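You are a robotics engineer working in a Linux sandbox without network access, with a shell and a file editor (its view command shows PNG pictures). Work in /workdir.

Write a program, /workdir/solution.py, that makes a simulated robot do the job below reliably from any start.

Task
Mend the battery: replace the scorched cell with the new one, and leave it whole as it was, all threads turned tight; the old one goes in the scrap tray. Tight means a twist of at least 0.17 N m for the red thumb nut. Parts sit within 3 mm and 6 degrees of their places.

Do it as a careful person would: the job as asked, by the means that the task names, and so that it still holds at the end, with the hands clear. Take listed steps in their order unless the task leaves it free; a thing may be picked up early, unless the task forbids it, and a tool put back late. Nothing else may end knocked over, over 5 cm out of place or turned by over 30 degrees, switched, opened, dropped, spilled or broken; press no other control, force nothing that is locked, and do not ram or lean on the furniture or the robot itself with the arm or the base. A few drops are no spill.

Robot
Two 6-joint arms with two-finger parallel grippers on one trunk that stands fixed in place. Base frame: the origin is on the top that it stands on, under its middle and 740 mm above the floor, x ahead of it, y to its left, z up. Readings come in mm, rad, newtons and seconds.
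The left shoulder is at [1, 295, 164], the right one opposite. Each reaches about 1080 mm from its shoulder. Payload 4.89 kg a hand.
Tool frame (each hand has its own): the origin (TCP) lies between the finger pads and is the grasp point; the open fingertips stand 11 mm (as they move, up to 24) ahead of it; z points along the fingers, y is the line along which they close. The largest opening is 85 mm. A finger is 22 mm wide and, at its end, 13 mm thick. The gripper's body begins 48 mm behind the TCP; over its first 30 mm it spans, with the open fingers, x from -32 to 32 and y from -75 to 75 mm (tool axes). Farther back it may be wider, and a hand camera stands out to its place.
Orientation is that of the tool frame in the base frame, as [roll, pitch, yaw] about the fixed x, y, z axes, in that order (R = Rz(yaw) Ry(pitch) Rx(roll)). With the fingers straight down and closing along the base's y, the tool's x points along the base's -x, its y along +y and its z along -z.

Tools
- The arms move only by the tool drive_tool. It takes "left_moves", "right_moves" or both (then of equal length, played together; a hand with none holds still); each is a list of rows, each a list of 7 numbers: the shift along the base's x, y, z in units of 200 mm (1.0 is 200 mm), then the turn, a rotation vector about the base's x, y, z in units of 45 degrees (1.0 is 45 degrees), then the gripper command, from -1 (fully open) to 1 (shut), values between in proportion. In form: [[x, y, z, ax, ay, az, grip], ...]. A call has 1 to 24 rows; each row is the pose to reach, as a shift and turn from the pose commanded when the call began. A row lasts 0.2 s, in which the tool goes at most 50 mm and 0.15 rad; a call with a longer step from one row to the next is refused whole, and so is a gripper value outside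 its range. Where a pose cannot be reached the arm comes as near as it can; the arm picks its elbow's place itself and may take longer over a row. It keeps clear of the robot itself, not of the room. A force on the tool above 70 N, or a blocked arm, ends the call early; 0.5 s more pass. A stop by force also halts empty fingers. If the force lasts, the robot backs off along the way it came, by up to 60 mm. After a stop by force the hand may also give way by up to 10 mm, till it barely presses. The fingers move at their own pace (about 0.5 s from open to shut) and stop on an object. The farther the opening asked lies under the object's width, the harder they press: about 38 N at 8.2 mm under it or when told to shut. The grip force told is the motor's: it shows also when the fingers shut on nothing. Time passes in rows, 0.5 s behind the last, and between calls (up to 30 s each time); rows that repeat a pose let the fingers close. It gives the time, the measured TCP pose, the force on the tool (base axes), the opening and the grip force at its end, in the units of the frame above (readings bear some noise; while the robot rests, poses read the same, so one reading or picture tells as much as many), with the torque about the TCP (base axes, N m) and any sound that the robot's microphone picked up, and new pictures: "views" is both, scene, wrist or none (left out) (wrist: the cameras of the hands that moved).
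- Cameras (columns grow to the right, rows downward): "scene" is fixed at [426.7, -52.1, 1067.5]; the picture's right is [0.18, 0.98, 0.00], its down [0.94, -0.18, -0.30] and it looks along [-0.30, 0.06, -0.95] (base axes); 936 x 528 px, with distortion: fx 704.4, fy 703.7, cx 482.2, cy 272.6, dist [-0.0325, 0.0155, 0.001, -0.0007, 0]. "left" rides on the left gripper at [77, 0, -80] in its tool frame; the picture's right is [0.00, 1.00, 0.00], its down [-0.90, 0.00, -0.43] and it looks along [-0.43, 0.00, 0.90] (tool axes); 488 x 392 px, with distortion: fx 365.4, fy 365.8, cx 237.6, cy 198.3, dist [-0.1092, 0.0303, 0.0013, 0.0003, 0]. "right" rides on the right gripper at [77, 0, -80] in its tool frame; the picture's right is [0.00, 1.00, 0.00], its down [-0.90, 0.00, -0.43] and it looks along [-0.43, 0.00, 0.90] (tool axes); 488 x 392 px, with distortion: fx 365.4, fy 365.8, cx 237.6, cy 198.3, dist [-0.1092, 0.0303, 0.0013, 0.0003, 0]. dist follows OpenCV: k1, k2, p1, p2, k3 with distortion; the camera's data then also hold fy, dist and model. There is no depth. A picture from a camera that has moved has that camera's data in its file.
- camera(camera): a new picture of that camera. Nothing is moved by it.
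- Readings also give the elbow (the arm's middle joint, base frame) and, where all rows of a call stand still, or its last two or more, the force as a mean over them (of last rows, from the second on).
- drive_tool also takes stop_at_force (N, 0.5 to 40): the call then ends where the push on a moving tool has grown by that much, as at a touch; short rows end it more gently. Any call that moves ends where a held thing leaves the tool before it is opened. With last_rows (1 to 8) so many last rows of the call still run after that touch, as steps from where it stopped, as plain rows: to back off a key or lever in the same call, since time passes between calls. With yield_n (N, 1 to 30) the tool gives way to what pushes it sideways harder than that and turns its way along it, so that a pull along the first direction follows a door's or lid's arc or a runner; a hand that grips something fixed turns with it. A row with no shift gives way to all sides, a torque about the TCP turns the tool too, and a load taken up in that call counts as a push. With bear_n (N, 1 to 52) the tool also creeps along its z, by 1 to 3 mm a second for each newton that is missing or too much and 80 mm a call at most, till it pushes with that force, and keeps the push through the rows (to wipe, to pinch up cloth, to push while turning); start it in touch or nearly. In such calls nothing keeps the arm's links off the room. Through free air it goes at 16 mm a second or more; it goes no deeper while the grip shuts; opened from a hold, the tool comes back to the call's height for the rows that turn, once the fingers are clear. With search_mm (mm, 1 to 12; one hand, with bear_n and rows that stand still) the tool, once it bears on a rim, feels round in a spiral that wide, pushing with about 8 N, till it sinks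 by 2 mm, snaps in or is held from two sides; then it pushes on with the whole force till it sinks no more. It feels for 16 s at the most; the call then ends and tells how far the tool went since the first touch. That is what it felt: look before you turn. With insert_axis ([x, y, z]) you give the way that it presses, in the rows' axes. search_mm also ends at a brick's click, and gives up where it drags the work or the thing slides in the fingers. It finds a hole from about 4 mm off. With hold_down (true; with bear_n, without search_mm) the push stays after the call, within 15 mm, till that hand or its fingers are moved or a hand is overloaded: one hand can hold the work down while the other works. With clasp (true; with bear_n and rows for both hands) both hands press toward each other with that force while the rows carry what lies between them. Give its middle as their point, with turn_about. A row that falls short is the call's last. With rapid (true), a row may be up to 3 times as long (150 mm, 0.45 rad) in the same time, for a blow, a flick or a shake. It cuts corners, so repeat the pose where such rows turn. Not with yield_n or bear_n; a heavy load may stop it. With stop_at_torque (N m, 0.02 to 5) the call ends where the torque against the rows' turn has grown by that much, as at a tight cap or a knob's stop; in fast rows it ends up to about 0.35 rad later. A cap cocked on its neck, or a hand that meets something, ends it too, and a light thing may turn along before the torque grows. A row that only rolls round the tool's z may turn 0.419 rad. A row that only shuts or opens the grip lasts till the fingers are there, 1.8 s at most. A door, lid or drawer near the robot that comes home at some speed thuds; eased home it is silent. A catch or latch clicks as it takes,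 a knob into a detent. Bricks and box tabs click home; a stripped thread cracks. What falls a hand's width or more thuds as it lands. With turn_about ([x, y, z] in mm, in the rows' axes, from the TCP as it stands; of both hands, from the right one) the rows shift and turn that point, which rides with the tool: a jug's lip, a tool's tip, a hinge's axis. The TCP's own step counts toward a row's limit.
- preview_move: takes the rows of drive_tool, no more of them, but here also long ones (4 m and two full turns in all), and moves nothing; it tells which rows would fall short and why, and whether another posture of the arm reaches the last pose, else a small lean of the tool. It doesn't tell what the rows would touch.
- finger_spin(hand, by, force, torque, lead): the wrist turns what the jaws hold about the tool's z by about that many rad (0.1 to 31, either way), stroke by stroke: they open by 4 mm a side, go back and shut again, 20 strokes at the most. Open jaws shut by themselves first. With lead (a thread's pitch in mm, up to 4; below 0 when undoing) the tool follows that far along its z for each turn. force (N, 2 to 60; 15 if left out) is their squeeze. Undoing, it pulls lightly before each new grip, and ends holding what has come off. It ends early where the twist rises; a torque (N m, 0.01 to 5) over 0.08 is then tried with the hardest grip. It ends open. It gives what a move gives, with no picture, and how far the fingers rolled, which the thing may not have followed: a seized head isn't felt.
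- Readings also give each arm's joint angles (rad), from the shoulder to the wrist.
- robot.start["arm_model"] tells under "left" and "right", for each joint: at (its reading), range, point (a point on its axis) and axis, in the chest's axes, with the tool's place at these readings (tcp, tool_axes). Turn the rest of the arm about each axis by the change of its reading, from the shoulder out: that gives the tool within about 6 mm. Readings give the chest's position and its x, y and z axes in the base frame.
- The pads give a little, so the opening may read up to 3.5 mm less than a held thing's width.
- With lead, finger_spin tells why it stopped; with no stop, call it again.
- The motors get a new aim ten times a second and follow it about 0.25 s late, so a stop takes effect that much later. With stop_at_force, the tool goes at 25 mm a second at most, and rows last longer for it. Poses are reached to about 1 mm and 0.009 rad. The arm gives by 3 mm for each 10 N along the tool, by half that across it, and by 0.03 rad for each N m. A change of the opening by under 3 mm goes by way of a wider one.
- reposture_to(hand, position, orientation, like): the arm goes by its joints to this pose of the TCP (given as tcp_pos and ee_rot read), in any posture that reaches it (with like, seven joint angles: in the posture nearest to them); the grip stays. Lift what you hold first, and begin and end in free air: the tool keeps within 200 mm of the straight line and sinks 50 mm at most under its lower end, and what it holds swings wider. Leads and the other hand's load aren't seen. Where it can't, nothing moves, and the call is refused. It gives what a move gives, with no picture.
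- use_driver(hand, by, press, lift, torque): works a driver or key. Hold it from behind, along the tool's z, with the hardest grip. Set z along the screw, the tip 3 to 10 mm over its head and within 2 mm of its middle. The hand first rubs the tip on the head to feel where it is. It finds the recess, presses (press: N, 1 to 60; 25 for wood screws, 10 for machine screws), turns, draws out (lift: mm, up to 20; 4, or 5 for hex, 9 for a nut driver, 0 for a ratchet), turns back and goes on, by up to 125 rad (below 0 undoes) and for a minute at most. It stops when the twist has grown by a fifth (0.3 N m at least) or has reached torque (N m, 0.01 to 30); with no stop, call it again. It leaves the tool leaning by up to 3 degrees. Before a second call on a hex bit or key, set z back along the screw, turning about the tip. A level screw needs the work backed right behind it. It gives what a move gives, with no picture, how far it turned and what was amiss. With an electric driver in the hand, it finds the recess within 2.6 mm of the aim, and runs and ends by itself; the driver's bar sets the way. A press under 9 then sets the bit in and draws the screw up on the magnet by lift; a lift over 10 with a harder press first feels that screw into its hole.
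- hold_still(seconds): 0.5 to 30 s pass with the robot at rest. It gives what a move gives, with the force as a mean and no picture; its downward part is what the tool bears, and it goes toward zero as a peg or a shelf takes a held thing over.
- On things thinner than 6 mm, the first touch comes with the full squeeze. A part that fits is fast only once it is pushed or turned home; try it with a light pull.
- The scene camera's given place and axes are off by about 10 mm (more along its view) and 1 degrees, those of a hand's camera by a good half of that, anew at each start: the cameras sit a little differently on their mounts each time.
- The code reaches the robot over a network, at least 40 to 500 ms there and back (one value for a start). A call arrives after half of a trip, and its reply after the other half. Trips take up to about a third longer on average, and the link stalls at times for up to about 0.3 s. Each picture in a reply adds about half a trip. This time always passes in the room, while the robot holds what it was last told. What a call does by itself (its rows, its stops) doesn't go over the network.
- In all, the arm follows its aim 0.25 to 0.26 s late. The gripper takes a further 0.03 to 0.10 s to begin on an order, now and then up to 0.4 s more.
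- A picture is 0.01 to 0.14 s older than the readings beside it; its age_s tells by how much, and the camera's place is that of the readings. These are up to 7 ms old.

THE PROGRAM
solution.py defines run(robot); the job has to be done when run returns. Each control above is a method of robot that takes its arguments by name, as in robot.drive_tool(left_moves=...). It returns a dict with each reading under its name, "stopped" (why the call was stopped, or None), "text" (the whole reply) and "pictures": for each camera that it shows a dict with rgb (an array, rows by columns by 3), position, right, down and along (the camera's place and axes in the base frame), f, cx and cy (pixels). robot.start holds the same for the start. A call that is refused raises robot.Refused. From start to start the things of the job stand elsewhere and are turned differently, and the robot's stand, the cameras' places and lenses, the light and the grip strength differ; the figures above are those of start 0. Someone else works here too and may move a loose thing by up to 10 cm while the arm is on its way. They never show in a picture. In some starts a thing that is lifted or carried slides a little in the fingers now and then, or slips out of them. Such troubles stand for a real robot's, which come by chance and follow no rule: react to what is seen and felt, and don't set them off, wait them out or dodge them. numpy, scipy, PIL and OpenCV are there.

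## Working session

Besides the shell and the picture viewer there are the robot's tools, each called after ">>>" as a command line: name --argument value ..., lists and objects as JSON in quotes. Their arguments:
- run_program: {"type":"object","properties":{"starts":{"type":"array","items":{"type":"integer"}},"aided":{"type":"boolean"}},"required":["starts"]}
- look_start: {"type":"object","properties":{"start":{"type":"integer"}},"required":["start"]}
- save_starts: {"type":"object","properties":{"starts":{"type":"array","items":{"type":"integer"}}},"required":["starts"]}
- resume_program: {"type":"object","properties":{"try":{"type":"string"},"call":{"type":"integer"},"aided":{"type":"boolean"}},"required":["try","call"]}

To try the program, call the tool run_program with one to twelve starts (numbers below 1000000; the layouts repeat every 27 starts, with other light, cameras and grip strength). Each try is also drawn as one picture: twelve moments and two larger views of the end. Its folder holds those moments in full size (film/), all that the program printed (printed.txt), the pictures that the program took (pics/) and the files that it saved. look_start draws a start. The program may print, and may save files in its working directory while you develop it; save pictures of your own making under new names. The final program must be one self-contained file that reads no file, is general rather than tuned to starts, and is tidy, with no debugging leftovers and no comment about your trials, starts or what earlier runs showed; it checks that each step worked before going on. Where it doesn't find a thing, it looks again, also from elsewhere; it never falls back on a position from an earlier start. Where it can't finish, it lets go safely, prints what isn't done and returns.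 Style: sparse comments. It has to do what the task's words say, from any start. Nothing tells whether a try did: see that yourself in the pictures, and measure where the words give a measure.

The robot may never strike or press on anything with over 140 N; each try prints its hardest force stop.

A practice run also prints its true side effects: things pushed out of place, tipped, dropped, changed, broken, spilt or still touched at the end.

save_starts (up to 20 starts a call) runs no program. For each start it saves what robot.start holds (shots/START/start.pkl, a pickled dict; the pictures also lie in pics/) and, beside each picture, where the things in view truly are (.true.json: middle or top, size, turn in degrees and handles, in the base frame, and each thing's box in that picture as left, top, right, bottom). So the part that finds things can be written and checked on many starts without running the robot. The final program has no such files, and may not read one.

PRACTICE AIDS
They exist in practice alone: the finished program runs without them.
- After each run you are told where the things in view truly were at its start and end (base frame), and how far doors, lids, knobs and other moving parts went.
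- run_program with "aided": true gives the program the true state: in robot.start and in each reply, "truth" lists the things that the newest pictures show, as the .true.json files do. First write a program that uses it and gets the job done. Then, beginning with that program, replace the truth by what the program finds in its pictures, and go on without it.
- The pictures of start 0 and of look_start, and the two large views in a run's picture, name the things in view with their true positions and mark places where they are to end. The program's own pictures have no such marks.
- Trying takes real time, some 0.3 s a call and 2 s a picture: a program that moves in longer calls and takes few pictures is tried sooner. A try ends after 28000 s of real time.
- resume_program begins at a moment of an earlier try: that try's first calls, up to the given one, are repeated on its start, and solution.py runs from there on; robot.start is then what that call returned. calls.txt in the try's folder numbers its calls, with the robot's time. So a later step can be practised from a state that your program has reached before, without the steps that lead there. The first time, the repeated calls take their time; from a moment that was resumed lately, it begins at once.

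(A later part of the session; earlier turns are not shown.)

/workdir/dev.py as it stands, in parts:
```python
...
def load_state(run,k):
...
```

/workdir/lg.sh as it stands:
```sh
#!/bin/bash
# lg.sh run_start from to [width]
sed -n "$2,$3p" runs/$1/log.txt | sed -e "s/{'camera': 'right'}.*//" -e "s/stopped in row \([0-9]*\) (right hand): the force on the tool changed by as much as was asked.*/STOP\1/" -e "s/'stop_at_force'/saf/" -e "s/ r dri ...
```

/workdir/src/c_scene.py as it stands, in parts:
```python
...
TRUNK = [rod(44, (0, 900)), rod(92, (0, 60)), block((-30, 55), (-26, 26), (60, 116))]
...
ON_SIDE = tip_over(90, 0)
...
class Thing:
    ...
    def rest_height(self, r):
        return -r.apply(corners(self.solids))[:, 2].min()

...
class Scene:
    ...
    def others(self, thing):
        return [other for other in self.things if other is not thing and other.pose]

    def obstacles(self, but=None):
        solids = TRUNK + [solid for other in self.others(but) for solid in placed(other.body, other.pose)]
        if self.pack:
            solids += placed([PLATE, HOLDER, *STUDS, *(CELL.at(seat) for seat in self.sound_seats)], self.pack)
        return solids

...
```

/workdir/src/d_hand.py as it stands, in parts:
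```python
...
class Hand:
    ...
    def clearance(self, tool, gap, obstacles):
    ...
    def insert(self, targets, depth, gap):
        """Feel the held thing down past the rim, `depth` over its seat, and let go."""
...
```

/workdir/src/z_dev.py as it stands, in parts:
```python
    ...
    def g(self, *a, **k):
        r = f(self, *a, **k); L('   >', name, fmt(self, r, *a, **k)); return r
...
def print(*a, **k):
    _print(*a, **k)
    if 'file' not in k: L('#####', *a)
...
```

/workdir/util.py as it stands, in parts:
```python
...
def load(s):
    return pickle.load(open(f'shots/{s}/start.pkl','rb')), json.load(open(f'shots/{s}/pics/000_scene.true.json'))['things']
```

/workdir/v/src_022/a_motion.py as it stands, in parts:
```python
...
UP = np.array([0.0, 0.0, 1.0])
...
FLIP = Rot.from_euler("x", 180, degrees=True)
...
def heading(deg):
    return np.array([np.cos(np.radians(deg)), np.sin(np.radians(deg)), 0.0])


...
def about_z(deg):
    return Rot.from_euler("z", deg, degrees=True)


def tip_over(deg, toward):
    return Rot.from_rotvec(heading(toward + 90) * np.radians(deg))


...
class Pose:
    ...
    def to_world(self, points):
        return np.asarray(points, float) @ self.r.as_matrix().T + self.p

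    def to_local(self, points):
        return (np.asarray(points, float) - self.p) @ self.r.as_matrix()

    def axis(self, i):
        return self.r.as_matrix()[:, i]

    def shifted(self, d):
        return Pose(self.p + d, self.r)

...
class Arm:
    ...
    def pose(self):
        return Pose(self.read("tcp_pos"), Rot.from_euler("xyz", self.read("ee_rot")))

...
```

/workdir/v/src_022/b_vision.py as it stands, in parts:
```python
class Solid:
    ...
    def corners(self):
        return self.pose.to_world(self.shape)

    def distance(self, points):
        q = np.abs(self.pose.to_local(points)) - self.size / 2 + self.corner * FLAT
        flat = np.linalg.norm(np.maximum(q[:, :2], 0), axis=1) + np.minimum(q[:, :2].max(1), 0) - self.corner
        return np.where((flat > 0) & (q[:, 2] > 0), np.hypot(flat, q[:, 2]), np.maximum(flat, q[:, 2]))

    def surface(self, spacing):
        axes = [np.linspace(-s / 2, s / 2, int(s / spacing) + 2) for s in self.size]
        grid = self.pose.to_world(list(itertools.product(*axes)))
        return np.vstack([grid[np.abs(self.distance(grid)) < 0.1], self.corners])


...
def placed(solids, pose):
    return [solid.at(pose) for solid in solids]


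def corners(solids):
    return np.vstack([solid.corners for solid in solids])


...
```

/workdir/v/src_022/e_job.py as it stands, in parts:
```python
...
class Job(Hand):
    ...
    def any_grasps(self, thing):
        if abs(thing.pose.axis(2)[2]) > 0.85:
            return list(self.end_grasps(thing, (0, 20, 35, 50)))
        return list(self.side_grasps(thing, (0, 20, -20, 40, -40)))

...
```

View /workdir/runs/024_start30/film.png

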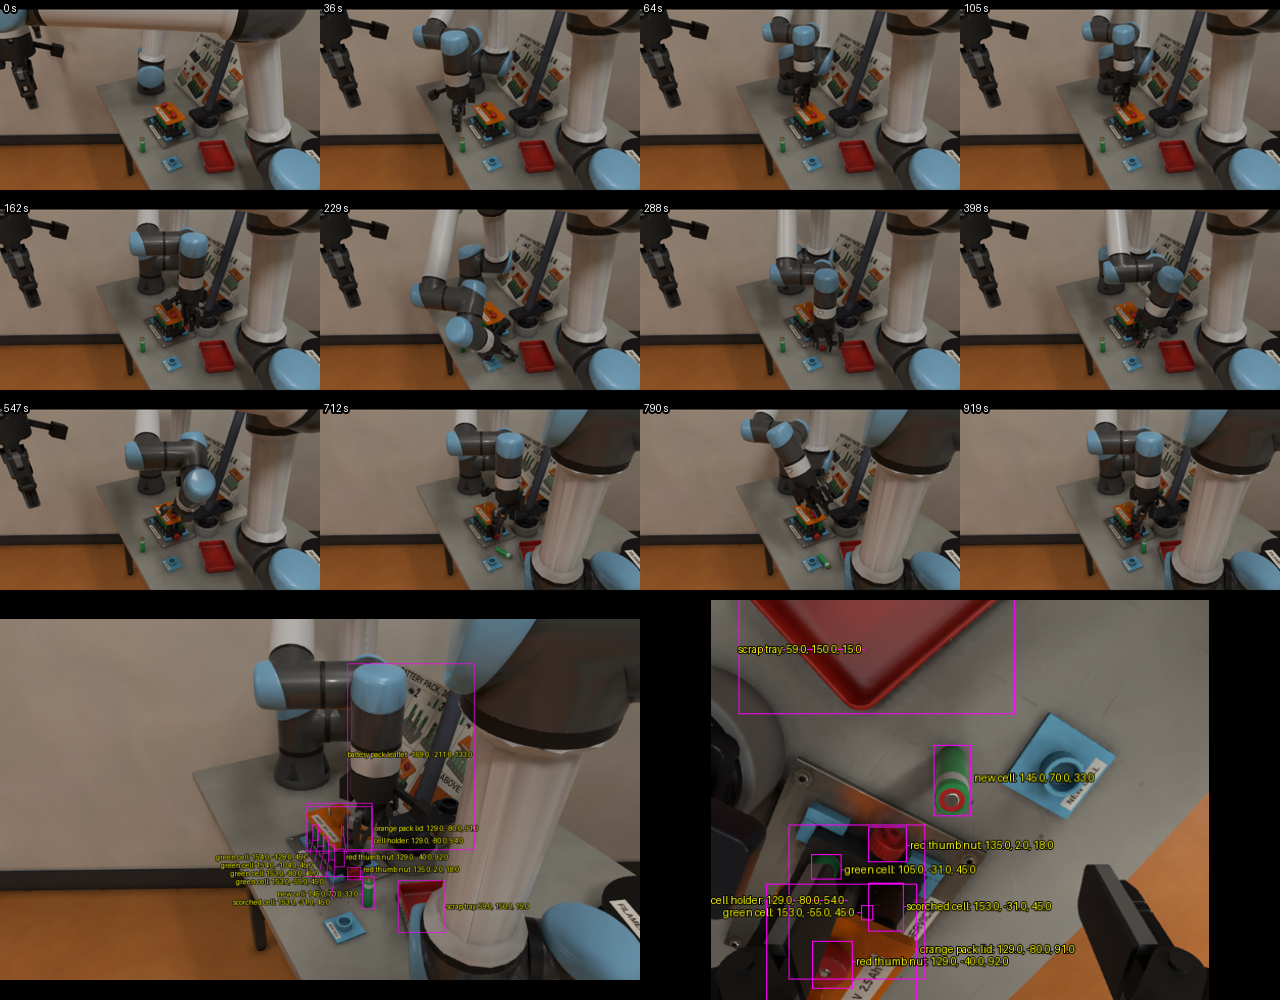

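```bash
cd /workdir && ./lg.sh 024_start35 164 252 190; ls runs/024_start35/
```

```text
 336.9 164 [220.3 21.1 148.7] yaw -30 lean 0.3 gap 84.9 F [-0.4 -0.6 -0.3] Tz -0.01 
 340.8 165 [221.4 30.3 147.7] yaw -90 lean 45.1 gap 33.2 F [-0.5 -0.3 0.6] Tz -0.05 
 345.5 166 {saf: 5.0} [218.8 30.5 47.6] yaw -90 lean 45.2 gap 33.2 F [-0.4 0.7 0.1] Tz -0.01 
 346.3 167 [220.2 31.4 48.8] yaw -90 lean 44.9 gap 33.2 F [-0.5 0.2 -0.6] Tz -0.03 
 347.2 168 [220. 31.4 47.7] yaw -90 lean 45.0 gap 33.2 F [-1.4 1. -0.4] Tz -0.01 
 347.2 169 r camer 
 347.2 > refit (nut, [219.8 20.8 5. ] z[0. -0. -1.] yaw 0, was, [220.1 20.5 5. ] z[0. -0. -1.] yaw 0, tool-d, [-0.2 0.2 -0.2], TRUE, [([220.0, 21.0, 8.0], -114.0, 180), ([79.0, -90.0, 92.0],
 349.7 170 {saf: 4.5} [221.1 31.8 26.2] yaw -90 lean 44.7 gap 33.2 F [-0.3 -0.1 0.1] Tz -0.02 
 350.5 171 [220.8 30.6 26.3] yaw -90 lean 45.2 gap 33.2 F [-0.5 -0.4 0.3] Tz -0.02 
 351.3 172 [219.4 31.3 26.4] yaw -90 lean 45.0 gap 33.2 F [-1.2 0.5 -0.3] Tz 0.02 
 352.2 173 [220.4 31. 26.3] yaw -90 lean 45.1 gap 33.2 F [-0.3 0.1 -0.5] Tz 0.01 
 353.2 174 [220.2 31.2 27. ] yaw -90 lean 45.2 gap 25.1 F [-0.1 0.9 1.6] Tz 0.00 
 354.8 175 {saf: 8.0} [220. 31.1 30.6] yaw -90 lean 45.1 gap 25.1 F [0. 0.1 0. ] Tz -0.04 
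 356.4 176 r hold_ {seconds: 1.0} [220. 31.1 30.4] yaw -90 lean 45.1 gap 25.1 F [-0.5 0.7 -0.5] Tz -0.02 
 357.9 177 {saf: 4.5} [219.7 30. 34.2] yaw -90 lean 45.1 gap 25.1 F [-0.3 0.2 -0.1] Tz 0.01 
 360.5 179 [219.3 30.8 152.3] yaw -90 lean 45.1 gap 25.1 F [0.6 0.6 0.4] Tz 0.02 
 365.2 180 [234.2 9.6 151.5] yaw -30 lean 44.9 gap 25.1 F [-0.1 -0.5 -0.6] Tz 0.02 
 370.0 181 {saf: 5.0} [233. 8.5 48.9] yaw -30 lean 45.1 gap 25.1 F [-1.2 -0.1 -0.9] Tz -0.01 
 372.9 182 {saf: 3.0} [234. 9.6 24.8] yaw -30 lean 45.0 gap 25.1 F [-0.2 -0.2 0.7] Tz -0.02 STOP11
 374.1 183 {saf: 3.0} [234.1 9.5 24.8] yaw -30 lean 45.0 gap 25.1 F [0.4 -0.9 1.2] Tz -0.01 STOP2
 375.1 184 [234.1 9.6 24.8] yaw -30 lean 45.0 gap 38.3 F [-0.1 0.6 1.6] Tz 0.01 
 377.7 186 [232.9 9.1 144.8] yaw -30 lean 44.9 gap 38.3 F [0.4 0.9 -0.4] Tz 0.01 
 379.9 187 [216.4 20.6 145.6] yaw -30 lean 0.5 gap 85.4 F [0.7 -0.4 0.3] Tz -0.04 
 379.9 188 r camer 
 379.9 > sight (nut, (0.93, [212.8 17.2 12.2] z[-0.65 0.35 0.68] yaw 152))
 385.5 190 [212.5 16.6 144.8] yaw -150 lean 0.5 gap 85.4 F [0.3 0.2 0.6] Tz -0.01 
 385.5 191 r camer 
 385.5 > sight (nut, (0.88, [213.7 16.9 12. ] z[-0.84 0.55 0. ] yaw 169))
 385.5 > locate (nut, True, [213.1 17.1 12. ] z[-0.85 0.52 0. ] yaw 58, TRUE, [([216.0, 16.0, 13.0], -119.0, 90), ([79.0, -90.0, 92.0], 91.0, 0)])
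 401.7 202 [229.5 -18.9 249.1] yaw -90 lean 0.3 gap 85.4 F [0.2 0.1 0. ] Tz 0.00 
 402.8 203 l hold_ {seconds: 0.5} [549.1 148.6 420. ] yaw -162 lean 0.2 gap 85.3 F [0.2 -0.5 -0.9] Tz 0.02 
 408.2 204 l drive [494.4 771.9 418.7] yaw -94 lean 0.4 gap 85.3 F [-0.6 0.3 0.1] Tz -0.01 
 417.6 206 [215.6 13.6 153. ] yaw -239 lean 0.1 gap 0.0 F [-0.1 0.4 -1.2] Tz 0.01 
 418.8 207 [212.9 16.5 142.3] yaw -255 lean 0.1 gap 0.0 F [-0.6 -0.2 0.6] Tz 0.02 
 423.0 208 {saf: 5.0} [213.7 16.5 55.6] yaw -255 lean 0.3 gap 0.0 F [-0.8 -0.4 0.7] Tz 0.02 
 425.1 209 {saf: 3.0} [213.1 17.1 48. ] yaw -255 lean 0.3 gap 0.0 F [-0.3 -0.6 1.1] Tz -0.01 STOP8
 426.3 210 {saf: 3.0} [213.2 17.2 48. ] yaw -255 lean 0.3 gap 0.0 F [-0.1 0.2 0. ] Tz 0.01 STOP3
 429.3 211 {bear_n: 4} [227.6 31.9 49.8] yaw -255 lean 0.4 gap 0.0 F [-1.5 0.2 6. ] Tz 0.05 
 429.3 > draw_clear (nut, [227.3 31.3 12. ] z[-0.85 0.52 0. ] yaw 58)
 429.3 ##### Trouble: the nut was out of reach.
 431.9 212 {saf: 5.0} [226.6 31.5 75.1] yaw -255 lean 0.3 gap 0.0 F [0.1 0. 0.8] Tz 0.00 
 434.1 214 [225.8 30.7 143. ] yaw -255 lean 0.4 gap 0.0 F [-0.6 0.2 -0.8] Tz 0.01 
 435.5 215 [228.3 32. 145.4] yaw -240 lean 0.3 gap 85.4 F [1.1 -0.4 0.1] Tz 0.02 
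 435.5 216 r camer 
 435.5 > sight (nut, (0.91, [205.2 5.3 12. ] z[-0.85 0.52 0. ] yaw 169))
 440.0 218 [205.8 5.2 144.8] yaw -150 lean 0.3 gap 85.4 F [-0.1 0.1 0. ] Tz -0.03 
 440.0 219 r camer 
 440.0 > sight (nut, (0.90, [206.1 4.8 12. ] z[-0.84 0.54 0. ] yaw 158))
 440.0 > locate (nut, True, [205.6 5.1 12. ] z[-0.81 0.58 0. ] yaw 54, TRUE, [([207.0, 4.0, 13.0], 57.0, 90), ([79.0, -90.0, 92.0], 91.0, 0)])
 454.2 229 [230.4 -19.7 249.4] yaw -90 lean 0.1 gap 85.4 F [-0.5 -0.3 0.2] Tz 0.02 
 455.3 230 l hold_ {seconds: 0.5} [494.5 771.9 418.7] yaw -94 lean 0.2 gap 85.3 F [-0.4 -0.3 -0.2] Tz 0.01 
 460.8 231 l drive [548.5 148.4 418.9] yaw -162 lean 0.2 gap 85.3 F [-0.3 0.1 1.3] Tz 0.01 
 469.6 233 [208.4 6. 169.1] yaw -221 lean 15.9 gap 0.0 F [0. 0.7 0.1] Tz -0.03 
 471.5 234 [203.9 13.4 147.9] yaw -255 lean 19.8 gap 0.0 F [1. 0. -0.1] Tz 0.00 
 475.8 235 {saf: 5.0} [203.7 12.4 58.3] yaw -255 lean 20.2 gap 0.0 F [0.1 -0.2 -0.6] Tz -0.03 
 478.2 236 {saf: 3.0} [202.6 13.4 47.2] yaw -255 lean 20.2 gap 0.0 F [-0.5 0.1 0. ] Tz 0.01 STOP9
 479.5 237 {saf: 3.0} [203. 13. 47.2] yaw -255 lean 20.2 gap 0.0 F [0.8 -0.2 -0.6] Tz -0.02 STOP3
 482.5 238 {bear_n: 4} [220. 22.4 45. ] yaw -255 lean 20.2 gap 0.0 F [-0.8 -0.2 -0.4] Tz 0.01 
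 482.5 > draw_clear (nut, [222.9 15.1 12. ] z[-0.81 0.58 0. ] yaw 54)
 482.5 ##### Trouble: the nut was out of reach.
 485.1 239 {saf: 5.0} [219.6 22.1 73.3] yaw -255 lean 20.2 gap 0.0 F [-0.5 -0.5 1.2] Tz -0.01 
 487.4 241 [219.4 22.2 145.1] yaw -255 lean 20.1 gap 0.0 F [-0.1 0.4 -0.3] Tz 0.02 
 489.4 242 [222.3 14.8 144.4] yaw -240 lean 0.1 gap 85.1 F [0.7 -0.7 -0.3] Tz -0.02 
 489.4 243 r camer 
 489.4 > sight (nut, (0.91, [208.3 8.3 12. ] z[-0.71 0.7 0. ] yaw 180))
 494.1 245 [209.5 8. 145. ] yaw -150 lean 0.2 gap 85.1 F [-0.3 -0.2 -0.4] Tz -0.01 
 494.1 246 r camer 
 494.1 > sight (nut, (0.89, [208.6 8.7 12. ] z[-0.66 0.75 0. ] yaw 153))
 494.1 > locate (nut, True, [208.5 8.4 12. ] z[-0.68 0.73 -0. ] yaw 43, TRUE, [([210.0, 7.0, 12.0], 45.0, 90), ([79.0, -90.0, 92.0], 91.0, 0)])
 494.1 249 preview right hand would fall short: row 8, 9, 10, 11, 12 (row 8: the arm would meet the other arm; short by 17.0 mm and 0.0 rad; no clear posture reaches the last pose from here;
 494.1 250 preview right hand would fall short: row 14, 15, 16, 17, 18 (row 14: the arm would meet the other arm; short by 15.0 mm and 0.0 rad; no clear posture reaches the last pose from he
 494.1 251 preview right hand would fall short: row 14, 15, 16, 17, 18 (row 14: the arm would meet the other arm; short by 15.0 mm and 0.0 rad; no clear posture reaches the last pose from he
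 494.1 256 preview right hand would fall short: row 9, 10, 11, 12 (row 9: the arm would meet the other arm; short by 9.0 mm and 0.0 rad; no clear posture reaches the last pose from here; it 
 494.1 257 preview right hand would fall short: row 15, 16, 17, 18 (row 15: the arm would meet the other arm; short by 14.0 mm and 0.0 rad; no clear posture reaches the last pose from here; 
 494.1 258 preview right hand would fall short: row 15, 16, 17, 18 (row 15: the arm would meet the other arm; short by 15.0 mm and 0.0 rad; no clear posture reaches the last pose from here; 
 494.1 261 preview right hand would fall short: row 6, 7, 8, 9, 10, 11, 12 (row 6: joint 6 at its end (1 is at the shoulder); short by 1.0 mm and 0.122 rad; another posture of the arm reache
 494.1 262 preview right hand would fall short: row 9, 10, 11, 12, 13, 14, 15, 16, 17, 18 (row 9: joint 6 at its end (1 is at the shoulder); short by 1.0 mm and 0.122 rad; another posture of
 494.1 263 preview right hand would fall short: row 9, 10, 11, 12, 13, 14, 15, 16, 17, 18 (row 9: joint 6 at its end (1 is at the shoulder); short by 2.0 mm and 0.157 rad; another posture of
 514.0 266 [230. -19.4 249.3] yaw -90 lean 0.2 gap 85.1 F [0.3 0. -0.5] Tz 0.04 
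 515.2 267 l hold_ {seconds: 0.5} [548.7 148.6 418.8] yaw -162 lean 0.1 gap 85.3 F [0.2 -0.3 -0.9] Tz -0.02 
 520.7 268 l drive [494.2 773.2 420.8] yaw -94 lean 0.2 gap 85.3 F [-1. 0.7 -0.3] Tz 0.02 
 526.9 270 [208.7 8.3 142.8] yaw -135 lean 0.2 gap 0.0 F [-0.4 0.2 0.5] Tz 0.03 
 531.1 271 {saf: 5.0} [208.6 8.9 55.8] yaw -135 lean 0.2 gap 0.0 F [0.2 0.6 0. ] Tz 0.02 
 533.3 272 {saf: 3.0} [207.9 8.8 48.1] yaw -135 lean 0.1 gap 0.0 F [0.3 0.2 0.4] Tz 0.03 STOP8
 534.5 273 {saf: 3.0} [208.3 8.3 48.1] yaw -135 lean 0.1 gap 0.0 F [0.3 -0.2 -0.3] Tz 0.00 STOP3
 537.5 274 {bear_n: 4} [226.9 14.2 50.5] yaw -135 lean 0.3 gap 0.0 F [0.1 -0.1 6.4] Tz 0.00 
 537.5 > draw_clear (nut, [227.8 13.6 12. ] z[-0.68 0.73 -0. ] yaw 43)
 537.5 ##### Trouble: the nut was out of reach.
 537.5 ##### Done: drop.
calls.txt
film
film.png
log.txt
meta.pkl
pics
printed.txt
solution.py
```

View /workdir/runs/024_start35/film.png

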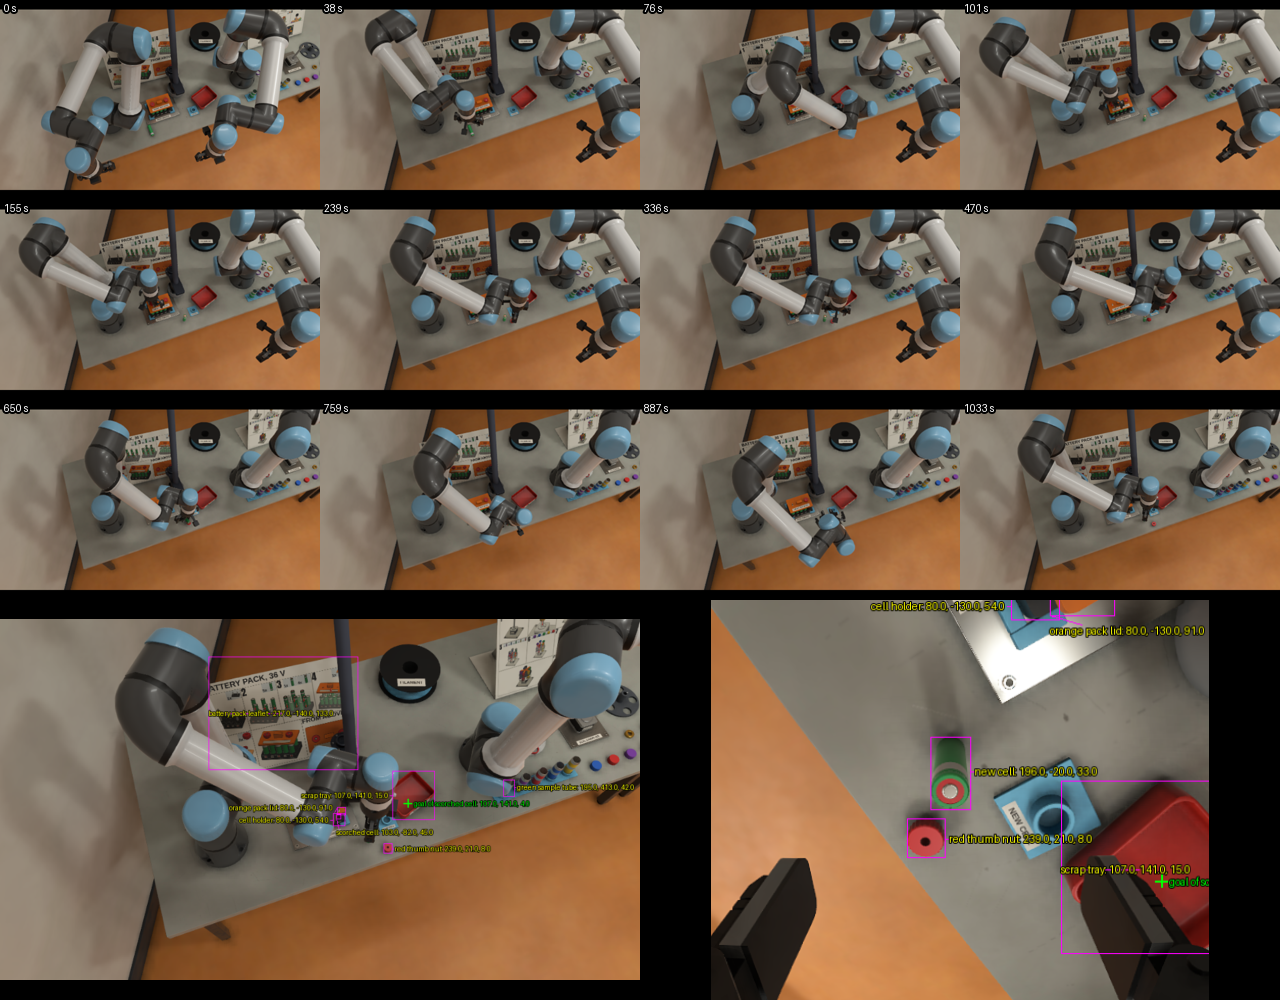

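```bash
cd /workdir && for s in 31 33 34; do echo == $s; grep -n -E "#####|locate|draw_clear" runs/024_start$s/log.txt | sed -e 's/  */ /g' | cut -c1-170 | sed -n 5,48p; done
```

```text
== 31
85: 197.9 > locate ('nut', True, '[158.9 -6.4 11. ] z[0. 0. 1.] yaw 0', 'TRUE', [([159.0, -6.0, 8.0], -26.0, 0), ([79.0, -89.0, 92.0], 90.0, 0)])
104: 230.6 ##### DROPPED nut [159.7 -3.9 80. ]
111: 237.4 > locate ('nut', True, '[164.8 -80.4 12. ] z[-0.85 0.53 -0. ] yaw 58', 'TRUE', [([167.0, -83.0, 12.0], -124.0, 90), ([79.0, -89.0, 92.0], 90.0, 0)])
127: 295.4 > draw_clear ('nut', '[193.1 -52.2 12. ] z[-0.85 0.53 -0. ] yaw 58')
128: 295.4 ##### Trouble: the nut was out of reach.
137: 307.4 > locate ('nut', True, '[174.4 -68.5 12. ] z[-0.8 0.6 0. ] yaw 53', 'TRUE', [([176.0, -70.0, 13.0], -126.0, 90), ([79.0, -89.0, 92.0], 90.0, 0)])
147: 351.1 > draw_clear ('nut', '[202.7 -40.2 12. ] z[-0.8 0.6 0. ] yaw 53')
148: 351.1 ##### Trouble: the nut was out of reach.
157: 363.3 > locate ('nut', True, '[180.1 -60. 12. ] z[-0.79 0.62 0. ] yaw 52', 'TRUE', [([182.0, -62.0, 12.0], 52.0, 90), ([79.0, -89.0, 92.0], 90.0, 0)])
184: 420.1 > locate ('nut', True, '[222.8 0.3 12. ] z[-0.75 0.66 0. ] yaw 14', 'TRUE', [([225.0, -2.0, 13.0], 52.0, 90), ([79.0, -89.0, 92.0], 90.0, 0)])
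213: 474.7 > locate ('nut', True, '[191.7 -14.5 11. ] z[0. 0. 1.] yaw 0', 'TRUE', [([192.0, -15.0, 8.0], 4.0, 0), ([79.0, -89.0, 92.0], 90.0, 0)])
214: 474.7 ##### Done: drop.
220: 483.7 > locate ('nut', True, '[191.5 -14.6 11. ] z[0. 0. 1.] yaw 0', 'TRUE', [([192.0, -15.0, 8.0], 4.0, 0), ([79.0, -89.0, 92.0], 90.0, 0)])
239: 513.7 ##### DROPPED nut [159.9 -5.4 80. ]
246: 521.6 > locate ('nut', True, '[169.7 -50. 5. ] z[ 0. -0. -1.] yaw 0', 'TRUE', [([169.0, -50.0, 8.0], -23.0, 180), ([79.0, -89.0, 92.0], 90.0, 0)])
263: 553.0 ##### Trouble: the held thing has slipped.
273: 566.8 > locate ('nut', True, '[183.6 -53.6 5. ] z[ 0. -0. -1.] yaw 0', 'TRUE', [([183.0, -54.0, 8.0], -22.0, 180), ([79.0, -89.0, 92.0], 90.0, 0)])
301: 621.0 > locate ('nut', True, '[154.6 -3.5 12. ] z[ 0.1 -1. 0. ] yaw -135', 'TRUE', [([154.0, 0.0, 12.0], -179.0, 90), ([79.0, -89.0, 92.0], 90.0, 0)])
331: 683.0 > locate ('nut', True, '[160.6 -8.7 12. ] z[-0.08 1. 0. ] yaw -37', 'TRUE', [([161.0, -12.0, 12.0], 8.0, 90), ([79.0, -89.0, 92.0], 90.0, 0)])
362: 740.0 > locate ('nut', True, '[188.9 -14.4 11. ] z[0. 0. 1.] yaw 0', 'TRUE', [([189.0, -14.0, 8.0], 49.0, 0), ([79.0, -89.0, 92.0], 90.0, 0)])
363: 740.0 ##### Done: drop.
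369: 748.7 > locate ('nut', True, '[189. -14.3 11. ] z[0. 0. 1.] yaw 0', 'TRUE', [([189.0, -14.0, 8.0], 49.0, 0), ([79.0, -89.0, 92.0], 90.0, 0)])
386: 776.8 ##### DROPPED nut [161.3 -4.7 80. ]
393: 785.5 > locate ('nut', True, '[163.6 -1.2 12.2] z[ 0.56 -0.47 0.68] yaw -40', 'TRUE', [([162.0, 0.0, 10.0], 39.0, 37), ([79.0, -89.0, 92.0], 90.0, 0)])
403: 828.4 > draw_clear ('nut', '[202.3 -11.5 12.2] z[ 0.56 -0.47 0.68] yaw -40')
404: 828.4 ##### Trouble: the nut was out of reach.
413: 840.2 > locate ('nut', True, '[177.3 -3.5 12. ] z[ 0.9 -0.44 0. ] yaw 64', 'TRUE', [([174.0, -2.0, 13.0], 65.0, 90), ([79.0, -89.0, 92.0], 90.0, 0)])
440: 892.7 > locate ('nut', True, '[160.7 -3.7 12. ] z[0.44 0.9 0. ] yaw -26', 'TRUE', [([159.0, -7.0, 12.0], 155.0, 90), ([79.0, -89.0, 92.0], 90.0, 0)])
472: 952.3 > locate ('nut', True, '[161.3 -6.3 11. ] z[0. 0. 1.] yaw 0', 'TRUE', [([161.0, -6.0, 8.0], -43.0, 0), ([79.0, -89.0, 92.0], 90.0, 0)])
473: 952.3 ##### Done: drop.
479: 960.8 > locate ('nut', True, '[161.3 -6.4 11. ] z[0. 0. 1.] yaw 0', 'TRUE', [([161.0, -6.0, 8.0], -43.0, 0), ([79.0, -89.0, 92.0], 90.0, 0)])
496: 992.2 ##### DROPPED nut [161. -3.6 80. ]
503:1000.6 > locate ('nut', True, '[205.6 -60.9 5. ] z[ 0. -0. -1.] yaw 0', 'TRUE', [([205.0, -61.0, 8.0], -119.0, 180), ([79.0, -89.0, 92.0], 90.0, 0)])
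536:1057.7 > locate ('nut', True, '[160.1 -5.5 12. ] z[ 0.1 -0.99 0. ] yaw -45', 'TRUE', [([160.0, -3.0, 12.0], 1.0, 90), ([79.0, -89.0, 92.0], 90.0, 0)])
== 33
112: 228.0 ##### Done: take the first nut off.
120: 237.6 > locate ('nut', True, '[ 129.9 -110.2 11. ] z[0. 0. 1.] yaw 0', 'TRUE', [([130.0, -110.0, 8.0], 4.0, 0), ([130.0, 59.0, 92.0], 90.0, 0)])
137: 266.6 ##### DROPPED nut [ 131.1 -109.5 80. ]
147: 281.0 > locate ('nut', True, '[-65.4 -75.5 12. ] z[-0.5 -0.87 0. ] yaw -30', 'TRUE', [([-64.0, -73.0, 13.0], -22.0, 90), ([130.0, 59.0, 92.0], 90.0, 0)])
221: 336.9 > draw_clear ('nut', '[-65.4 -75.5 12. ] z[-0.5 -0.87 0. ] yaw -30')
222: 336.9 ##### Trouble: the nut was out of reach.
229: 347.8 > locate ('nut', True, '[-65.4 -74.9 12. ] z[-0.47 -0.88 0. ] yaw -28', 'TRUE', [([-64.0, -73.0, 13.0], -22.0, 90), ([130.0, 59.0, 92.0], 90.0, 0)])
321: 409.2 > draw_clear ('nut', '[-65.4 -74.9 12. ] z[-0.47 -0.88 0. ] yaw -28')
322: 409.2 ##### Trouble: the nut was out of reach.
329: 420.3 > locate ('nut', True, '[-65.3 -74.7 12. ] z[-0.5 -0.87 0. ] yaw -30', 'TRUE', [([-64.0, -73.0, 13.0], -22.0, 90), ([130.0, 59.0, 92.0], 90.0, 0)])
405: 476.6 > draw_clear ('nut', '[-65.3 -74.7 12. ] z[-0.5 -0.87 0. ] yaw -30')
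406: 476.6 ##### Trouble: the nut was out of reach.
407: 476.6 ##### Done: drop.
408: 476.6 ##### Done: drop.
409: 476.6 ##### Done: drop.
410: 476.6 ##### Done: drop.
411: 476.6 ##### Done: drop.
418: 487.9 > locate ('new cell', True, '[245.9 125. 32.5] z[-0. -0. 1.] yaw 141', 'TRUE', [([246.0, 125.0, 33.0], 154.0, 0)])
436: 513.9 ##### DROPPED new cell [ 125.5 -108.3 80. ]
501: 615.6 ##### Trouble: the new cell was not found.
560: 709.3 ##### Trouble: the new cell was not found.
619: 803.2 ##### Trouble: the new cell was not found.
621: 805.3 ##### Stopped, as x. Not done: drop; drop.
== 34
112: 238.7 ##### Done: take the first nut off.
120: 249.5 > locate ('nut', True, '[150.6 60.4 11. ] z[0. 0. 1.] yaw 0', 'TRUE', [([150.0, 60.0, 8.0], 84.0, 0), ([129.0, -40.0, 92.0], 90.0, 0)])
139: 278.8 ##### DROPPED nut [149.9 59.9 80. ]
205: 385.8 ##### Trouble: the nut was not found.
264: 479.5 ##### Trouble: the nut was not found.
323: 573.5 ##### Trouble: the nut was not found.
324: 573.5 ##### Done: drop.
325: 573.5 ##### Done: drop.
326: 573.5 ##### Done: drop.
327: 573.5 ##### Done: drop.
328: 573.5 ##### Done: drop.
335: 582.2 > locate ('new cell', True, '[ 245.3 -155.1 32.5] z[0. 0. 1.] yaw 120', 'TRUE', [([245.0, -155.0, 33.0], 126.0, 0)])
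350: 606.7 ##### DROPPED new cell [144.1 69.6 80. ]
357: 615.1 > locate ('new cell', True, '[141.2 107.5 12.4] z[0.86 0.51 0. ] yaw 56', 'TRUE', [([140.0, 108.0, 9.0], 120.0, 90)])
403: 656.9 > draw_clear ('new cell', '[141.2 107.5 12.4] z[0.86 0.51 0. ] yaw 56')
404: 656.9 ##### Trouble: the new cell was out of reach.
411: 669.7 > locate ('new cell', False, '[141.4 105.6 9. ] z[0.84 0.55 0. ] yaw 56', 'TRUE', [([140.0, 108.0, 9.0], 120.0, 90)])
415: 673.9 > locate ('new cell', False, '[142.2 108.7 9. ] z[0.86 0.51 0. ] yaw 56', 'TRUE', [([140.0, 108.0, 9.0], 120.0, 90)])
420: 681.2 > locate ('new cell', True, '[141. 108.2 9. ] z[0.86 0.51 0. ] yaw 45', 'TRUE', [([140.0, 108.0, 9.0], 120.0, 90)])
430: 717.7 > draw_clear ('new cell', '[141. 108.2 9. ] z[0.86 0.51 0. ] yaw 45')
431: 717.7 ##### Trouble: the new cell was out of reach.
438: 727.9 > locate ('new cell', True, '[140.9 107.8 9. ] z[0.86 0.51 0. ] yaw 56', 'TRUE', [([140.0, 108.0, 9.0], 120.0, 90)])
484: 766.1 > draw_clear ('new cell', '[140.9 107.8 9. ] z[0.86 0.51 0. ] yaw 56')
485: 766.1 ##### Trouble: the new cell was out of reach.
487: 771.7 ##### Stopped, as x. Not done: drop; drop.
```

```bash
cd /workdir && python3 - <<'E'
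import pickle,glob
for s in (32,33,34):
    m=pickle.load(open(f'runs/024_start{s}/meta.pkl','rb'))
    last={}
    for p in m:
        for t in p['truth'] or []:
            if 'nut' in t['name'] or 'new' in t['name']:
                c=t.get('centre'); k=(t['name'],tuple(round(x/4) for x in c))
                if k not in last and c[2]<85: last[k]=1; print(s,p['n'],t['name'],c,t.get('tilt'))
E
grep -l "slipped\|left the tool" runs/0{14,15,16,17,18,19,20,21,23}_*/printed.txt | while read f; do echo "$f: $(grep -B1 -A3 -m1 -E 'slipped|left the tool' $f | cut -c1-60 | tr '\n' '|')"; done
```

```text
32 6 new cell [203.0, -44.0, 39.0] 0
32 62 red thumb nut [150.0, 61.0, 8.0] 0
32 87 red thumb nut [143.0, 66.0, 8.0] 180
32 100 red thumb nut [110.0, 140.0, 8.0] 180
32 145 red thumb nut [145.0, 79.0, 13.0] 90
32 212 red thumb nut [135.0, 76.0, 13.0] 90
32 280 red thumb nut [184.0, 25.0, 12.0] 156
32 346 red thumb nut [151.0, 51.0, 13.0] 90
32 483 red thumb nut [995.0, 699.0, -727.0] 90
32 486 red thumb nut [2229.0, 2003.0, -727.0] 90
32 489 red thumb nut [2579.0, 2374.0, -727.0] 90
32 492 red thumb nut [2630.0, 2428.0, -727.0] 90
32 711 new cell [126.0, 78.0, 33.0] 0
32 740 new cell [105.0, 76.0, 9.0] 90
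33 6 new cell [173.0, 284.0, 33.0] 0
33 61 new cell [246.0, 125.0, 33.0] 0
33 102 red thumb nut [130.0, -110.0, 8.0] 0
33 126 red thumb nut [-64.0, -73.0, 13.0] 90
33 444 new cell [110.0, -438.0, 9.0] 90
34 6 new cell [238.0, -108.0, 9.0] 90
34 63 new cell [245.0, -155.0, 33.0] 0
34 104 red thumb nut [150.0, 60.0, 8.0] 0
34 130 red thumb nut [-41.0, 10.0, 13.0] 90
34 339 new cell [140.0, 108.0, 9.0] 90
runs/015_start7/printed.txt: Trouble: the fingers have lost their hold.|Trouble: stopped in row 1 (right hand): the held thing left |Trouble: the new cell was not found.|Trouble: the new cell was not found.|Trouble: the new cell was not found.|
runs/019_start18/printed.txt: Done: get the new cell ready.|Trouble: the held thing has slipped.|Done: take the first nut off.|Done: take the second nut off.|Done: take the lid off.|
runs/019_start9/printed.txt: Done: get the new cell ready.|Trouble: the held thing has slipped.|Done: take the first nut off.|Done: take the second nut off.|Done: take the lid off.|
runs/020_start22/printed.txt: Done: put the new cell in.|Trouble: the held thing has slipped.|Done: put the lid on.|The nut holds 0.27 N m.|Done: screw the first nut tight.|
runs/020_start6/printed.txt: Done: find the scorched cell.|Trouble: the held thing has slipped.|Trouble: the scorched cell is out of reach.|Trouble: the scorched cell is out of reach.|Trouble: the scorched cell is out of reach.|
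runs/023_start104/printed.txt: Done: take the second nut off.|Trouble: the held thing has slipped.|Trouble: the lid was not found.|Trouble: the lid was not found.|Trouble: the lid was not found.|
```

```bash
cd /workdir && cp -r src v/src_024 && nproc && ls runs/023_start100 && cat > v/mc.py <<'E'
import sys; sys.path.insert(0,'/workdir')
from dev import *
from multiprocessing import Pool
def sample(job,thing,rng):
    sc=job.scene; obst=sc.obstacles(thing)
    while True:
        ang=rng.uniform(0,360)
        r=about_z(ang)*(ON_SIDE if thing not in sc.nuts else [ON_SIDE,ON_SIDE,FLIP,Rot.identity(),tip_over(37,0)][rng.integers(5)])
        p=sc.pack.p+[rng.uniform(-60,150),rng.uniform(-170,230),0]
        if p[0]<20: continue
        loc=sc.pack.to_local(p); floor=6 if abs(loc[0])<75 and abs(loc[1])<100 else 0
        p[2]=floor+thing.rest_height(r)+0.3
        pts=r.apply(np.vstack([s.surface(4) for s in thing.solids]))
        room=lambda p: min(s.distance(pts+p).min() for s in obst if s.corners[:,2].max()>floor+1)
        if room(p)<0.5 or (sc.tray.pose and np.all(np.abs(sc.tray.pose.to_local(p))<(50,65,99))): continue
        d=heading(rng.uniform(0,360))
        for i in range(100):
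            if room(p+d*1.5)<0.3: return Pose(p,r)
            p=p+d*1.5
            loc=sc.pack.to_local(p)
            if (6 if abs(loc[0])<75 and abs(loc[1])<100 else 0)!=floor: break
def feasible(job,thing,grasps,gap):
    ob=job.scene.obstacles(thing)
    return any(all(job.clearance(g.shifted(UP*h),gap,ob)>1 for h in (0,20,45)) for g in grasps)
def cases(n):
    rng=np.random.default_rng(n); s=100+n%10
    if s==104: s=103
    k,name=[(3,'nut'),(6,'old'),(7,'new'),(9,'nut')][n%4]
    job=load_state(f'023_start{s}',k); sc=job.scene
    thing={'nut':sc.nuts[1 if k==3 else 0],'old':sc.old,'new':sc.new}[name]
    thing.pose=sample(job,thing,rng)
    ob=sc.obstacles(thing); pts=thing.pose.to_world(np.vstack([s.surface(4) for s in thing.solids]))
    o=min((s for s in ob if s.corners[:,2].max()>pts[:,2].min()+1),key=lambda s:s.distance(pts).min())
    who='trunk' if o in TRUNK else next((t.name for t in sc.others(thing) if any(np.allclose(b.pose.p,o.pose.p) for b in placed(t.body,t.pose))),'pack')
    return job,thing,who
def one(n):
    job,thing,who=cases(n)
    ok=feasible(job,thing,job.any_grasps(thing),thing.width+9)
    if not ok and hasattr(job,'lengthwise_grasps') and abs(thing.pose.axis(2)[2])<0.3:
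        thing.width=thing.length; ok=2*feasible(job,thing,job.lengthwise_grasps(thing),thing.width+9)
    return n,thing.name=='nut',round(abs(thing.pose.axis(2)[2]),1),who,int(ok),thing.pose.p.round()
if __name__=='__main__':
    with Pool(4) as p: R=p.map(one,range(int(sys.argv[1])))
    import collections
    c=collections.defaultdict(list)
    for n,nut,z,who,ok,_ in R: c[('nut' if nut else 'cell',z,who)].append(ok)
    for k in sorted(c): print(k,len(c[k]),'direct',c[k].count(1),'lengthwise',c[k].count(2),'none',c[k].count(0))
    print('total',np.mean([r[4]>0 for r in R])); pickle.dump(R,open('/workdir/v/mc.pkl','wb'))
E
time OMP_NUM_THREADS=1 timeout 550 python3 v/mc.py 160
```

```text
2
calls.txt
film
film.png
log.txt
meta.pkl
pics
printed.txt
solution.py
state_10_324.pkl
state_11_399.pkl
state_12_414.pkl
state_1_18.pkl
state_2_52.pkl
state_3_88.pkl
state_4_123.pkl
state_5_142.pkl
state_6_149.pkl
state_7_183.pkl
state_8_218.pkl
state_9_254.pkl
('cell', np.float64(0.0), 'lid') 12 direct 10 lengthwise 0 none 2
('cell', np.float64(0.0), 'new cell') 3 direct 3 lengthwise 0 none 0
('cell', np.float64(0.0), 'nut') 10 direct 10 lengthwise 0 none 0
('cell', np.float64(0.0), 'pack') 29 direct 17 lengthwise 0 none 12
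('cell', np.float64(0.0), 'scrap tray') 8 direct 3 lengthwise 0 none 5
('cell', np.float64(0.0), 'stand') 16 direct 12 lengthwise 0 none 4
('cell', np.float64(0.0), 'trunk') 2 direct 0 lengthwise 0 none 2
('nut', np.float64(0.0), 'new cell') 2 direct 1 lengthwise 0 none 1
('nut', np.float64(0.0), 'nut') 3 direct 0 lengthwise 0 none 3
('nut', np.float64(0.0), 'pack') 24 direct 4 lengthwise 0 none 20
('nut', np.float64(0.0), 'stand') 1 direct 0 lengthwise 0 none 1
('nut', np.float64(0.8), 'nut') 2 direct 1 lengthwise 0 none 1
('nut', np.float64(0.8), 'pack') 13 direct 2 lengthwise 0 none 11
('nut', np.float64(0.8), 'scrap tray') 2 direct 0 lengthwise 0 none 2
('nut', np.float64(0.8), 'stand') 4 direct 3 lengthwise 0 none 1
('nut', np.float64(0.8), 'trunk') 1 direct 0 lengthwise 0 none 1
('nut', np.float64(1.0), 'new cell') 1 direct 1 lengthwise 0 none 0
('nut', np.float64(1.0), 'nut') 1 direct 1 lengthwise 0 none 0
('nut', np.float64(1.0), 'pack') 16 direct 12 lengthwise 0 none 4
('nut', np.float64(1.0), 'scrap tray') 3 direct 0 lengthwise 0 none 3
('nut', np.float64(1.0), 'stand') 5 direct 5 lengthwise 0 none 0
('nut', np.float64(1.0), 'trunk') 2 direct 0 lengthwise 0 none 2
total 0.53125
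real	1m52.293s
user	3m36.352s
sys	0m0.487s
```

```bash
cd /workdir && for d in runs/021_* runs/022_*; do echo "== $d"; grep -v "^Done\|holds" $d/printed.txt | uniq -c | cut -c1-130 | head -12; done; cat v/stress.py; grep -n "preview" runs/024_start33/log.txt | sed -n 20,34p | cut -c1-220
```

```text
== runs/021_start6
== runs/022_start1
      1 INJECTED drop ['nut', 2, 1, 0.4184618724735789] [137.7   6.1 143.8]
      1 Trouble: the held thing has slipped.
      1 Trouble: the nut is not where it was.
      1 INJECTED drop ['nut', 3, 2, 0.45484322859207416] [140.   80.2  77.1]
      1 Trouble: the held thing has slipped.
      1 INJECTED drop ['lid', 4, 2, 0.34814637919178765] [ 260.  -149.9  105.4]
      1 Trouble: the held thing has slipped.
      1 INJECTED drop ['scorched cell', 6, 2, 0.4950699672563058] [ 92.1 151.1 190.4]
      1 Trouble: the held thing has slipped.
      8 Trouble: the scorched cell was not found.
      1 Stopped, as the step failed again and again. Not done: put the scorched cell in the scrap tray; put the new cell in; put t
== runs/022_start11
      1 INJECTED drop ['nut', 2, 3, 0.5659061553095165] [ 150.9 -119.6   24. ]
      1 Trouble: the held thing has slipped.
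      1 INJECTED drop ['nut', 3, 2, 0.9145983970362067] [ 205.9 -119.5   49.2]
      1 Trouble: the held thing has slipped.
      1 INJECTED drop ['lid', 4, 3, 0.15954352718555462] [260.3  21.6  34.3]
      1 Trouble: the held thing has slipped.
      1 INJECTED drop ['new cell', 7, 2, 0.6198390585237805] [157.6  70.4 187.1]
      1 Trouble: the held thing has slipped.
      1 Trouble: the lid is not where it was.
      1 INJECTED drop ['lid', 8, 2, 0.9666924670222824] [130.1  19.6 153.8]
      1 Trouble: the held thing has slipped.
      7 Trouble: the lid was not found.
== runs/022_start13
      1 Trouble: the held thing has slipped.
      1 INJECTED drop ['nut', 2, 1, 0.6704686659382174] [ 150.  -119.6  143.1]
      1 Trouble: the held thing has slipped.
      8 Trouble: the nut was not found.
      1 Stopped, as the step failed again and again. Not done: take the first nut off; take the second nut off; take the lid off; 
== runs/022_start15
      1 INJECTED drop ['nut', 2, 2, 0.9997482383699379] [ 280.2 -194.9   50.1]
      1 Trouble: the held thing has slipped.
      1 INJECTED drop ['lid', 4, 2, 0.47926852466675973] [260.3 -84.6  86.3]
      1 Trouble: the held thing has slipped.
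      1 INJECTED drop ['scorched cell', 6, 1, 0.9083375031458301] [157.1 -79.  189.4]
      1 Trouble: the held thing has slipped.
      1 INJECTED drop ['new cell', 7, 2, 0.6878134039604248] [156.7 -79.6 187.6]
      1 Trouble: the held thing has slipped.
      1 INJECTED drop ['nut', 9, 2, 0.9799549285075326] [ 130.4 -170.5  144. ]
      1 Trouble: the held thing has slipped.
      1 Trouble: the nut is not where it was.
      1 INJECTED drop ['nut', 10, 1, 0.6662551268502835] [293.4  96.8 143.4]
== runs/022_start2
      1 Trouble: the held thing has slipped.
      1 INJECTED drop ['new cell', 1, 2, 0.6189146173507327] [233.7  15.8 157.5]
      1 Trouble: the held thing has slipped.
      7 Trouble: the new cell was not found.
      1 Stopped, as the step failed again and again. Not done: get the new cell ready; take the first nut off; take the second nut
== runs/022_start4
      1 INJECTED drop ['nut', 2, 1, 0.4821091831828891] [194.5 -42.7 142.6]
      1 Trouble: the held thing has slipped.
      8 Trouble: the nut was not found.
      1 Stopped, as the step failed again and again. Not done: take the first nut off; take the second nut off; take the lid off; 
STRESS=0.55; DEV_TIME=2200; quick()
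159: 281.0 144 preview right hand would fall short: row 15, 16, 17, 18 (row 15: the arm would meet the robot's body; short by 34.0 mm and 0.0 rad; no clear posture reaches the last pose from here; it does with the tool t
160: 281.0 145 preview right hand would fall short: row 8, 9, 10, 11, 12 (row 8: the arm would meet the robot's body; short by 40.0 mm and 0.0 rad; another posture of the arm reaches the last pose)
161: 281.0 146 preview right hand would fall short: row 9, 10, 14, 15, 16, 17, 18 (row 9: the arm would meet the robot's body; short by 1.0 mm and 0.07 rad; another posture of the arm reaches the last pose)
162: 281.0 147 preview right hand would fall short: row 14, 15, 16, 17, 18 (row 14: the arm would meet the robot's body; short by 35.0 mm and 0.0 rad; another posture of the arm reaches the last pose)
163: 281.0 148 preview right hand would fall short: row 7, 8, 9, 10, 11, 12 (row 7: the arm would meet the robot's body; short by 14.0 mm and 0.0 rad; no clear posture reaches the last pose from here; it does with the to
164: 281.0 149 preview right hand would fall short: row 13, 14, 15, 16, 17, 18 (row 13: the arm would meet the robot's body; short by 16.0 mm and 0.0 rad; no clear posture reaches the last pose from here; it does with th
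165: 281.0 150 preview right hand would fall short: row 13, 14, 15, 16, 17, 18 (row 13: the arm would meet the robot's body; short by 15.0 mm and 0.0 rad; no clear posture reaches the last pose from here; it does with th
166: 281.0 151 preview right hand would fall short: row 7, 8, 9, 10, 11, 12 (row 7: the arm would meet the robot's body; short by 14.0 mm and 0.0 rad; no clear posture reaches the last pose from here; it does with the to
167: 281.0 152 preview right hand would fall short: row 13, 14, 15, 16, 17, 18 (row 13: the arm would meet the robot's body; short by 12.0 mm and 0.0 rad; no clear posture reaches the last pose from here; it does with th
168: 281.0 153 preview right hand would fall short: row 13, 14, 15, 16, 17, 18 (row 13: the arm would meet the robot's body; short by 11.0 mm and 0.0 rad; no clear posture reaches the last pose from here; it does with th
169: 281.0 154 preview right hand would fall short: row 8, 9, 10, 11, 12 (row 8: the arm would meet the robot's body; short by 24.0 mm and 0.0 rad; no clear posture reaches the last pose from here; it does with the tool 
170: 281.0 155 preview right hand would fall short: row 14, 15, 16, 17, 18 (row 14: the arm would meet the robot's body; short by 22.0 mm and 0.0 rad; no clear posture reaches the last pose from here; it does with the to
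171: 281.0 156 preview right hand would fall short: row 14, 15, 16, 17, 18 (row 14: the arm would meet the robot's body; short by 21.0 mm and 0.0 rad; no clear posture reaches the last pose from here; it does with the to
172: 281.0 157 preview right hand would fall short: row 8, 9, 10, 11, 12 (row 8: the arm would meet the robot's body; short by 23.0 mm and 0.0 rad; no clear posture reaches the last pose from here; it does with the tool 
173: 281.0 158 preview right hand would fall short: row 14, 15, 16, 17, 18 (row 14: the arm would meet the robot's body; short by 19.0 mm and 0.0 rad; no clear posture reaches the last pose from here; it does with the to
```

```bash
cd /workdir && python3 - <<'E'
import pickle
for r,key in (('022_start11','lid'),('022_start1','scorched'),('022_start13','nut'),('022_start2','new'),('022_start4','nut'),('022_start15','nut')):
    m=pickle.load(open(f'runs/{r}/meta.pkl','rb')); last=None
    for p in m:
        c=[(t.get('centre'),t.get('yaw'),t.get('tilt')) for t in p['truth'] or [] if key in t['name'] and 'goal' not in t['name']]
        if c: last=(p['n'],c)
    print(r,m[-1]['n'],last)
E
grep -n "INJECTED" runs/022_start11/log.txt | tail -1; ls runs/022_start11/pics | wc -l
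```

```text
022_start11 745 (745, [([285.0, 267.0, -725.0], 67.0, 150)])
022_start1 902 (902, [([-80.0, 111.0, 9.0], 154.0, 90)])
022_start13 588 (588, [([143.0, -282.0, 10.0], 27.0, 37), ([131.0, 59.0, 92.0], 90.0, 0)])
022_start2 528 (528, [([98.0, -380.0, -731.0], 12.0, 90)])
022_start4 541 (541, [([570.0, -792.0, -727.0], -26.0, 90), ([79.0, -90.0, 92.0], 90.0, 0)])
022_start15 495 (495, [([129.0, -170.0, 98.0], 86.0, 0), ([130.0, -91.0, 127.0], 75.0, 2)])
350: 660.8 ##### INJECTED drop ['lid', 8, 2, 0.9666924670222824] [130.1  19.6 153.8]
320
```

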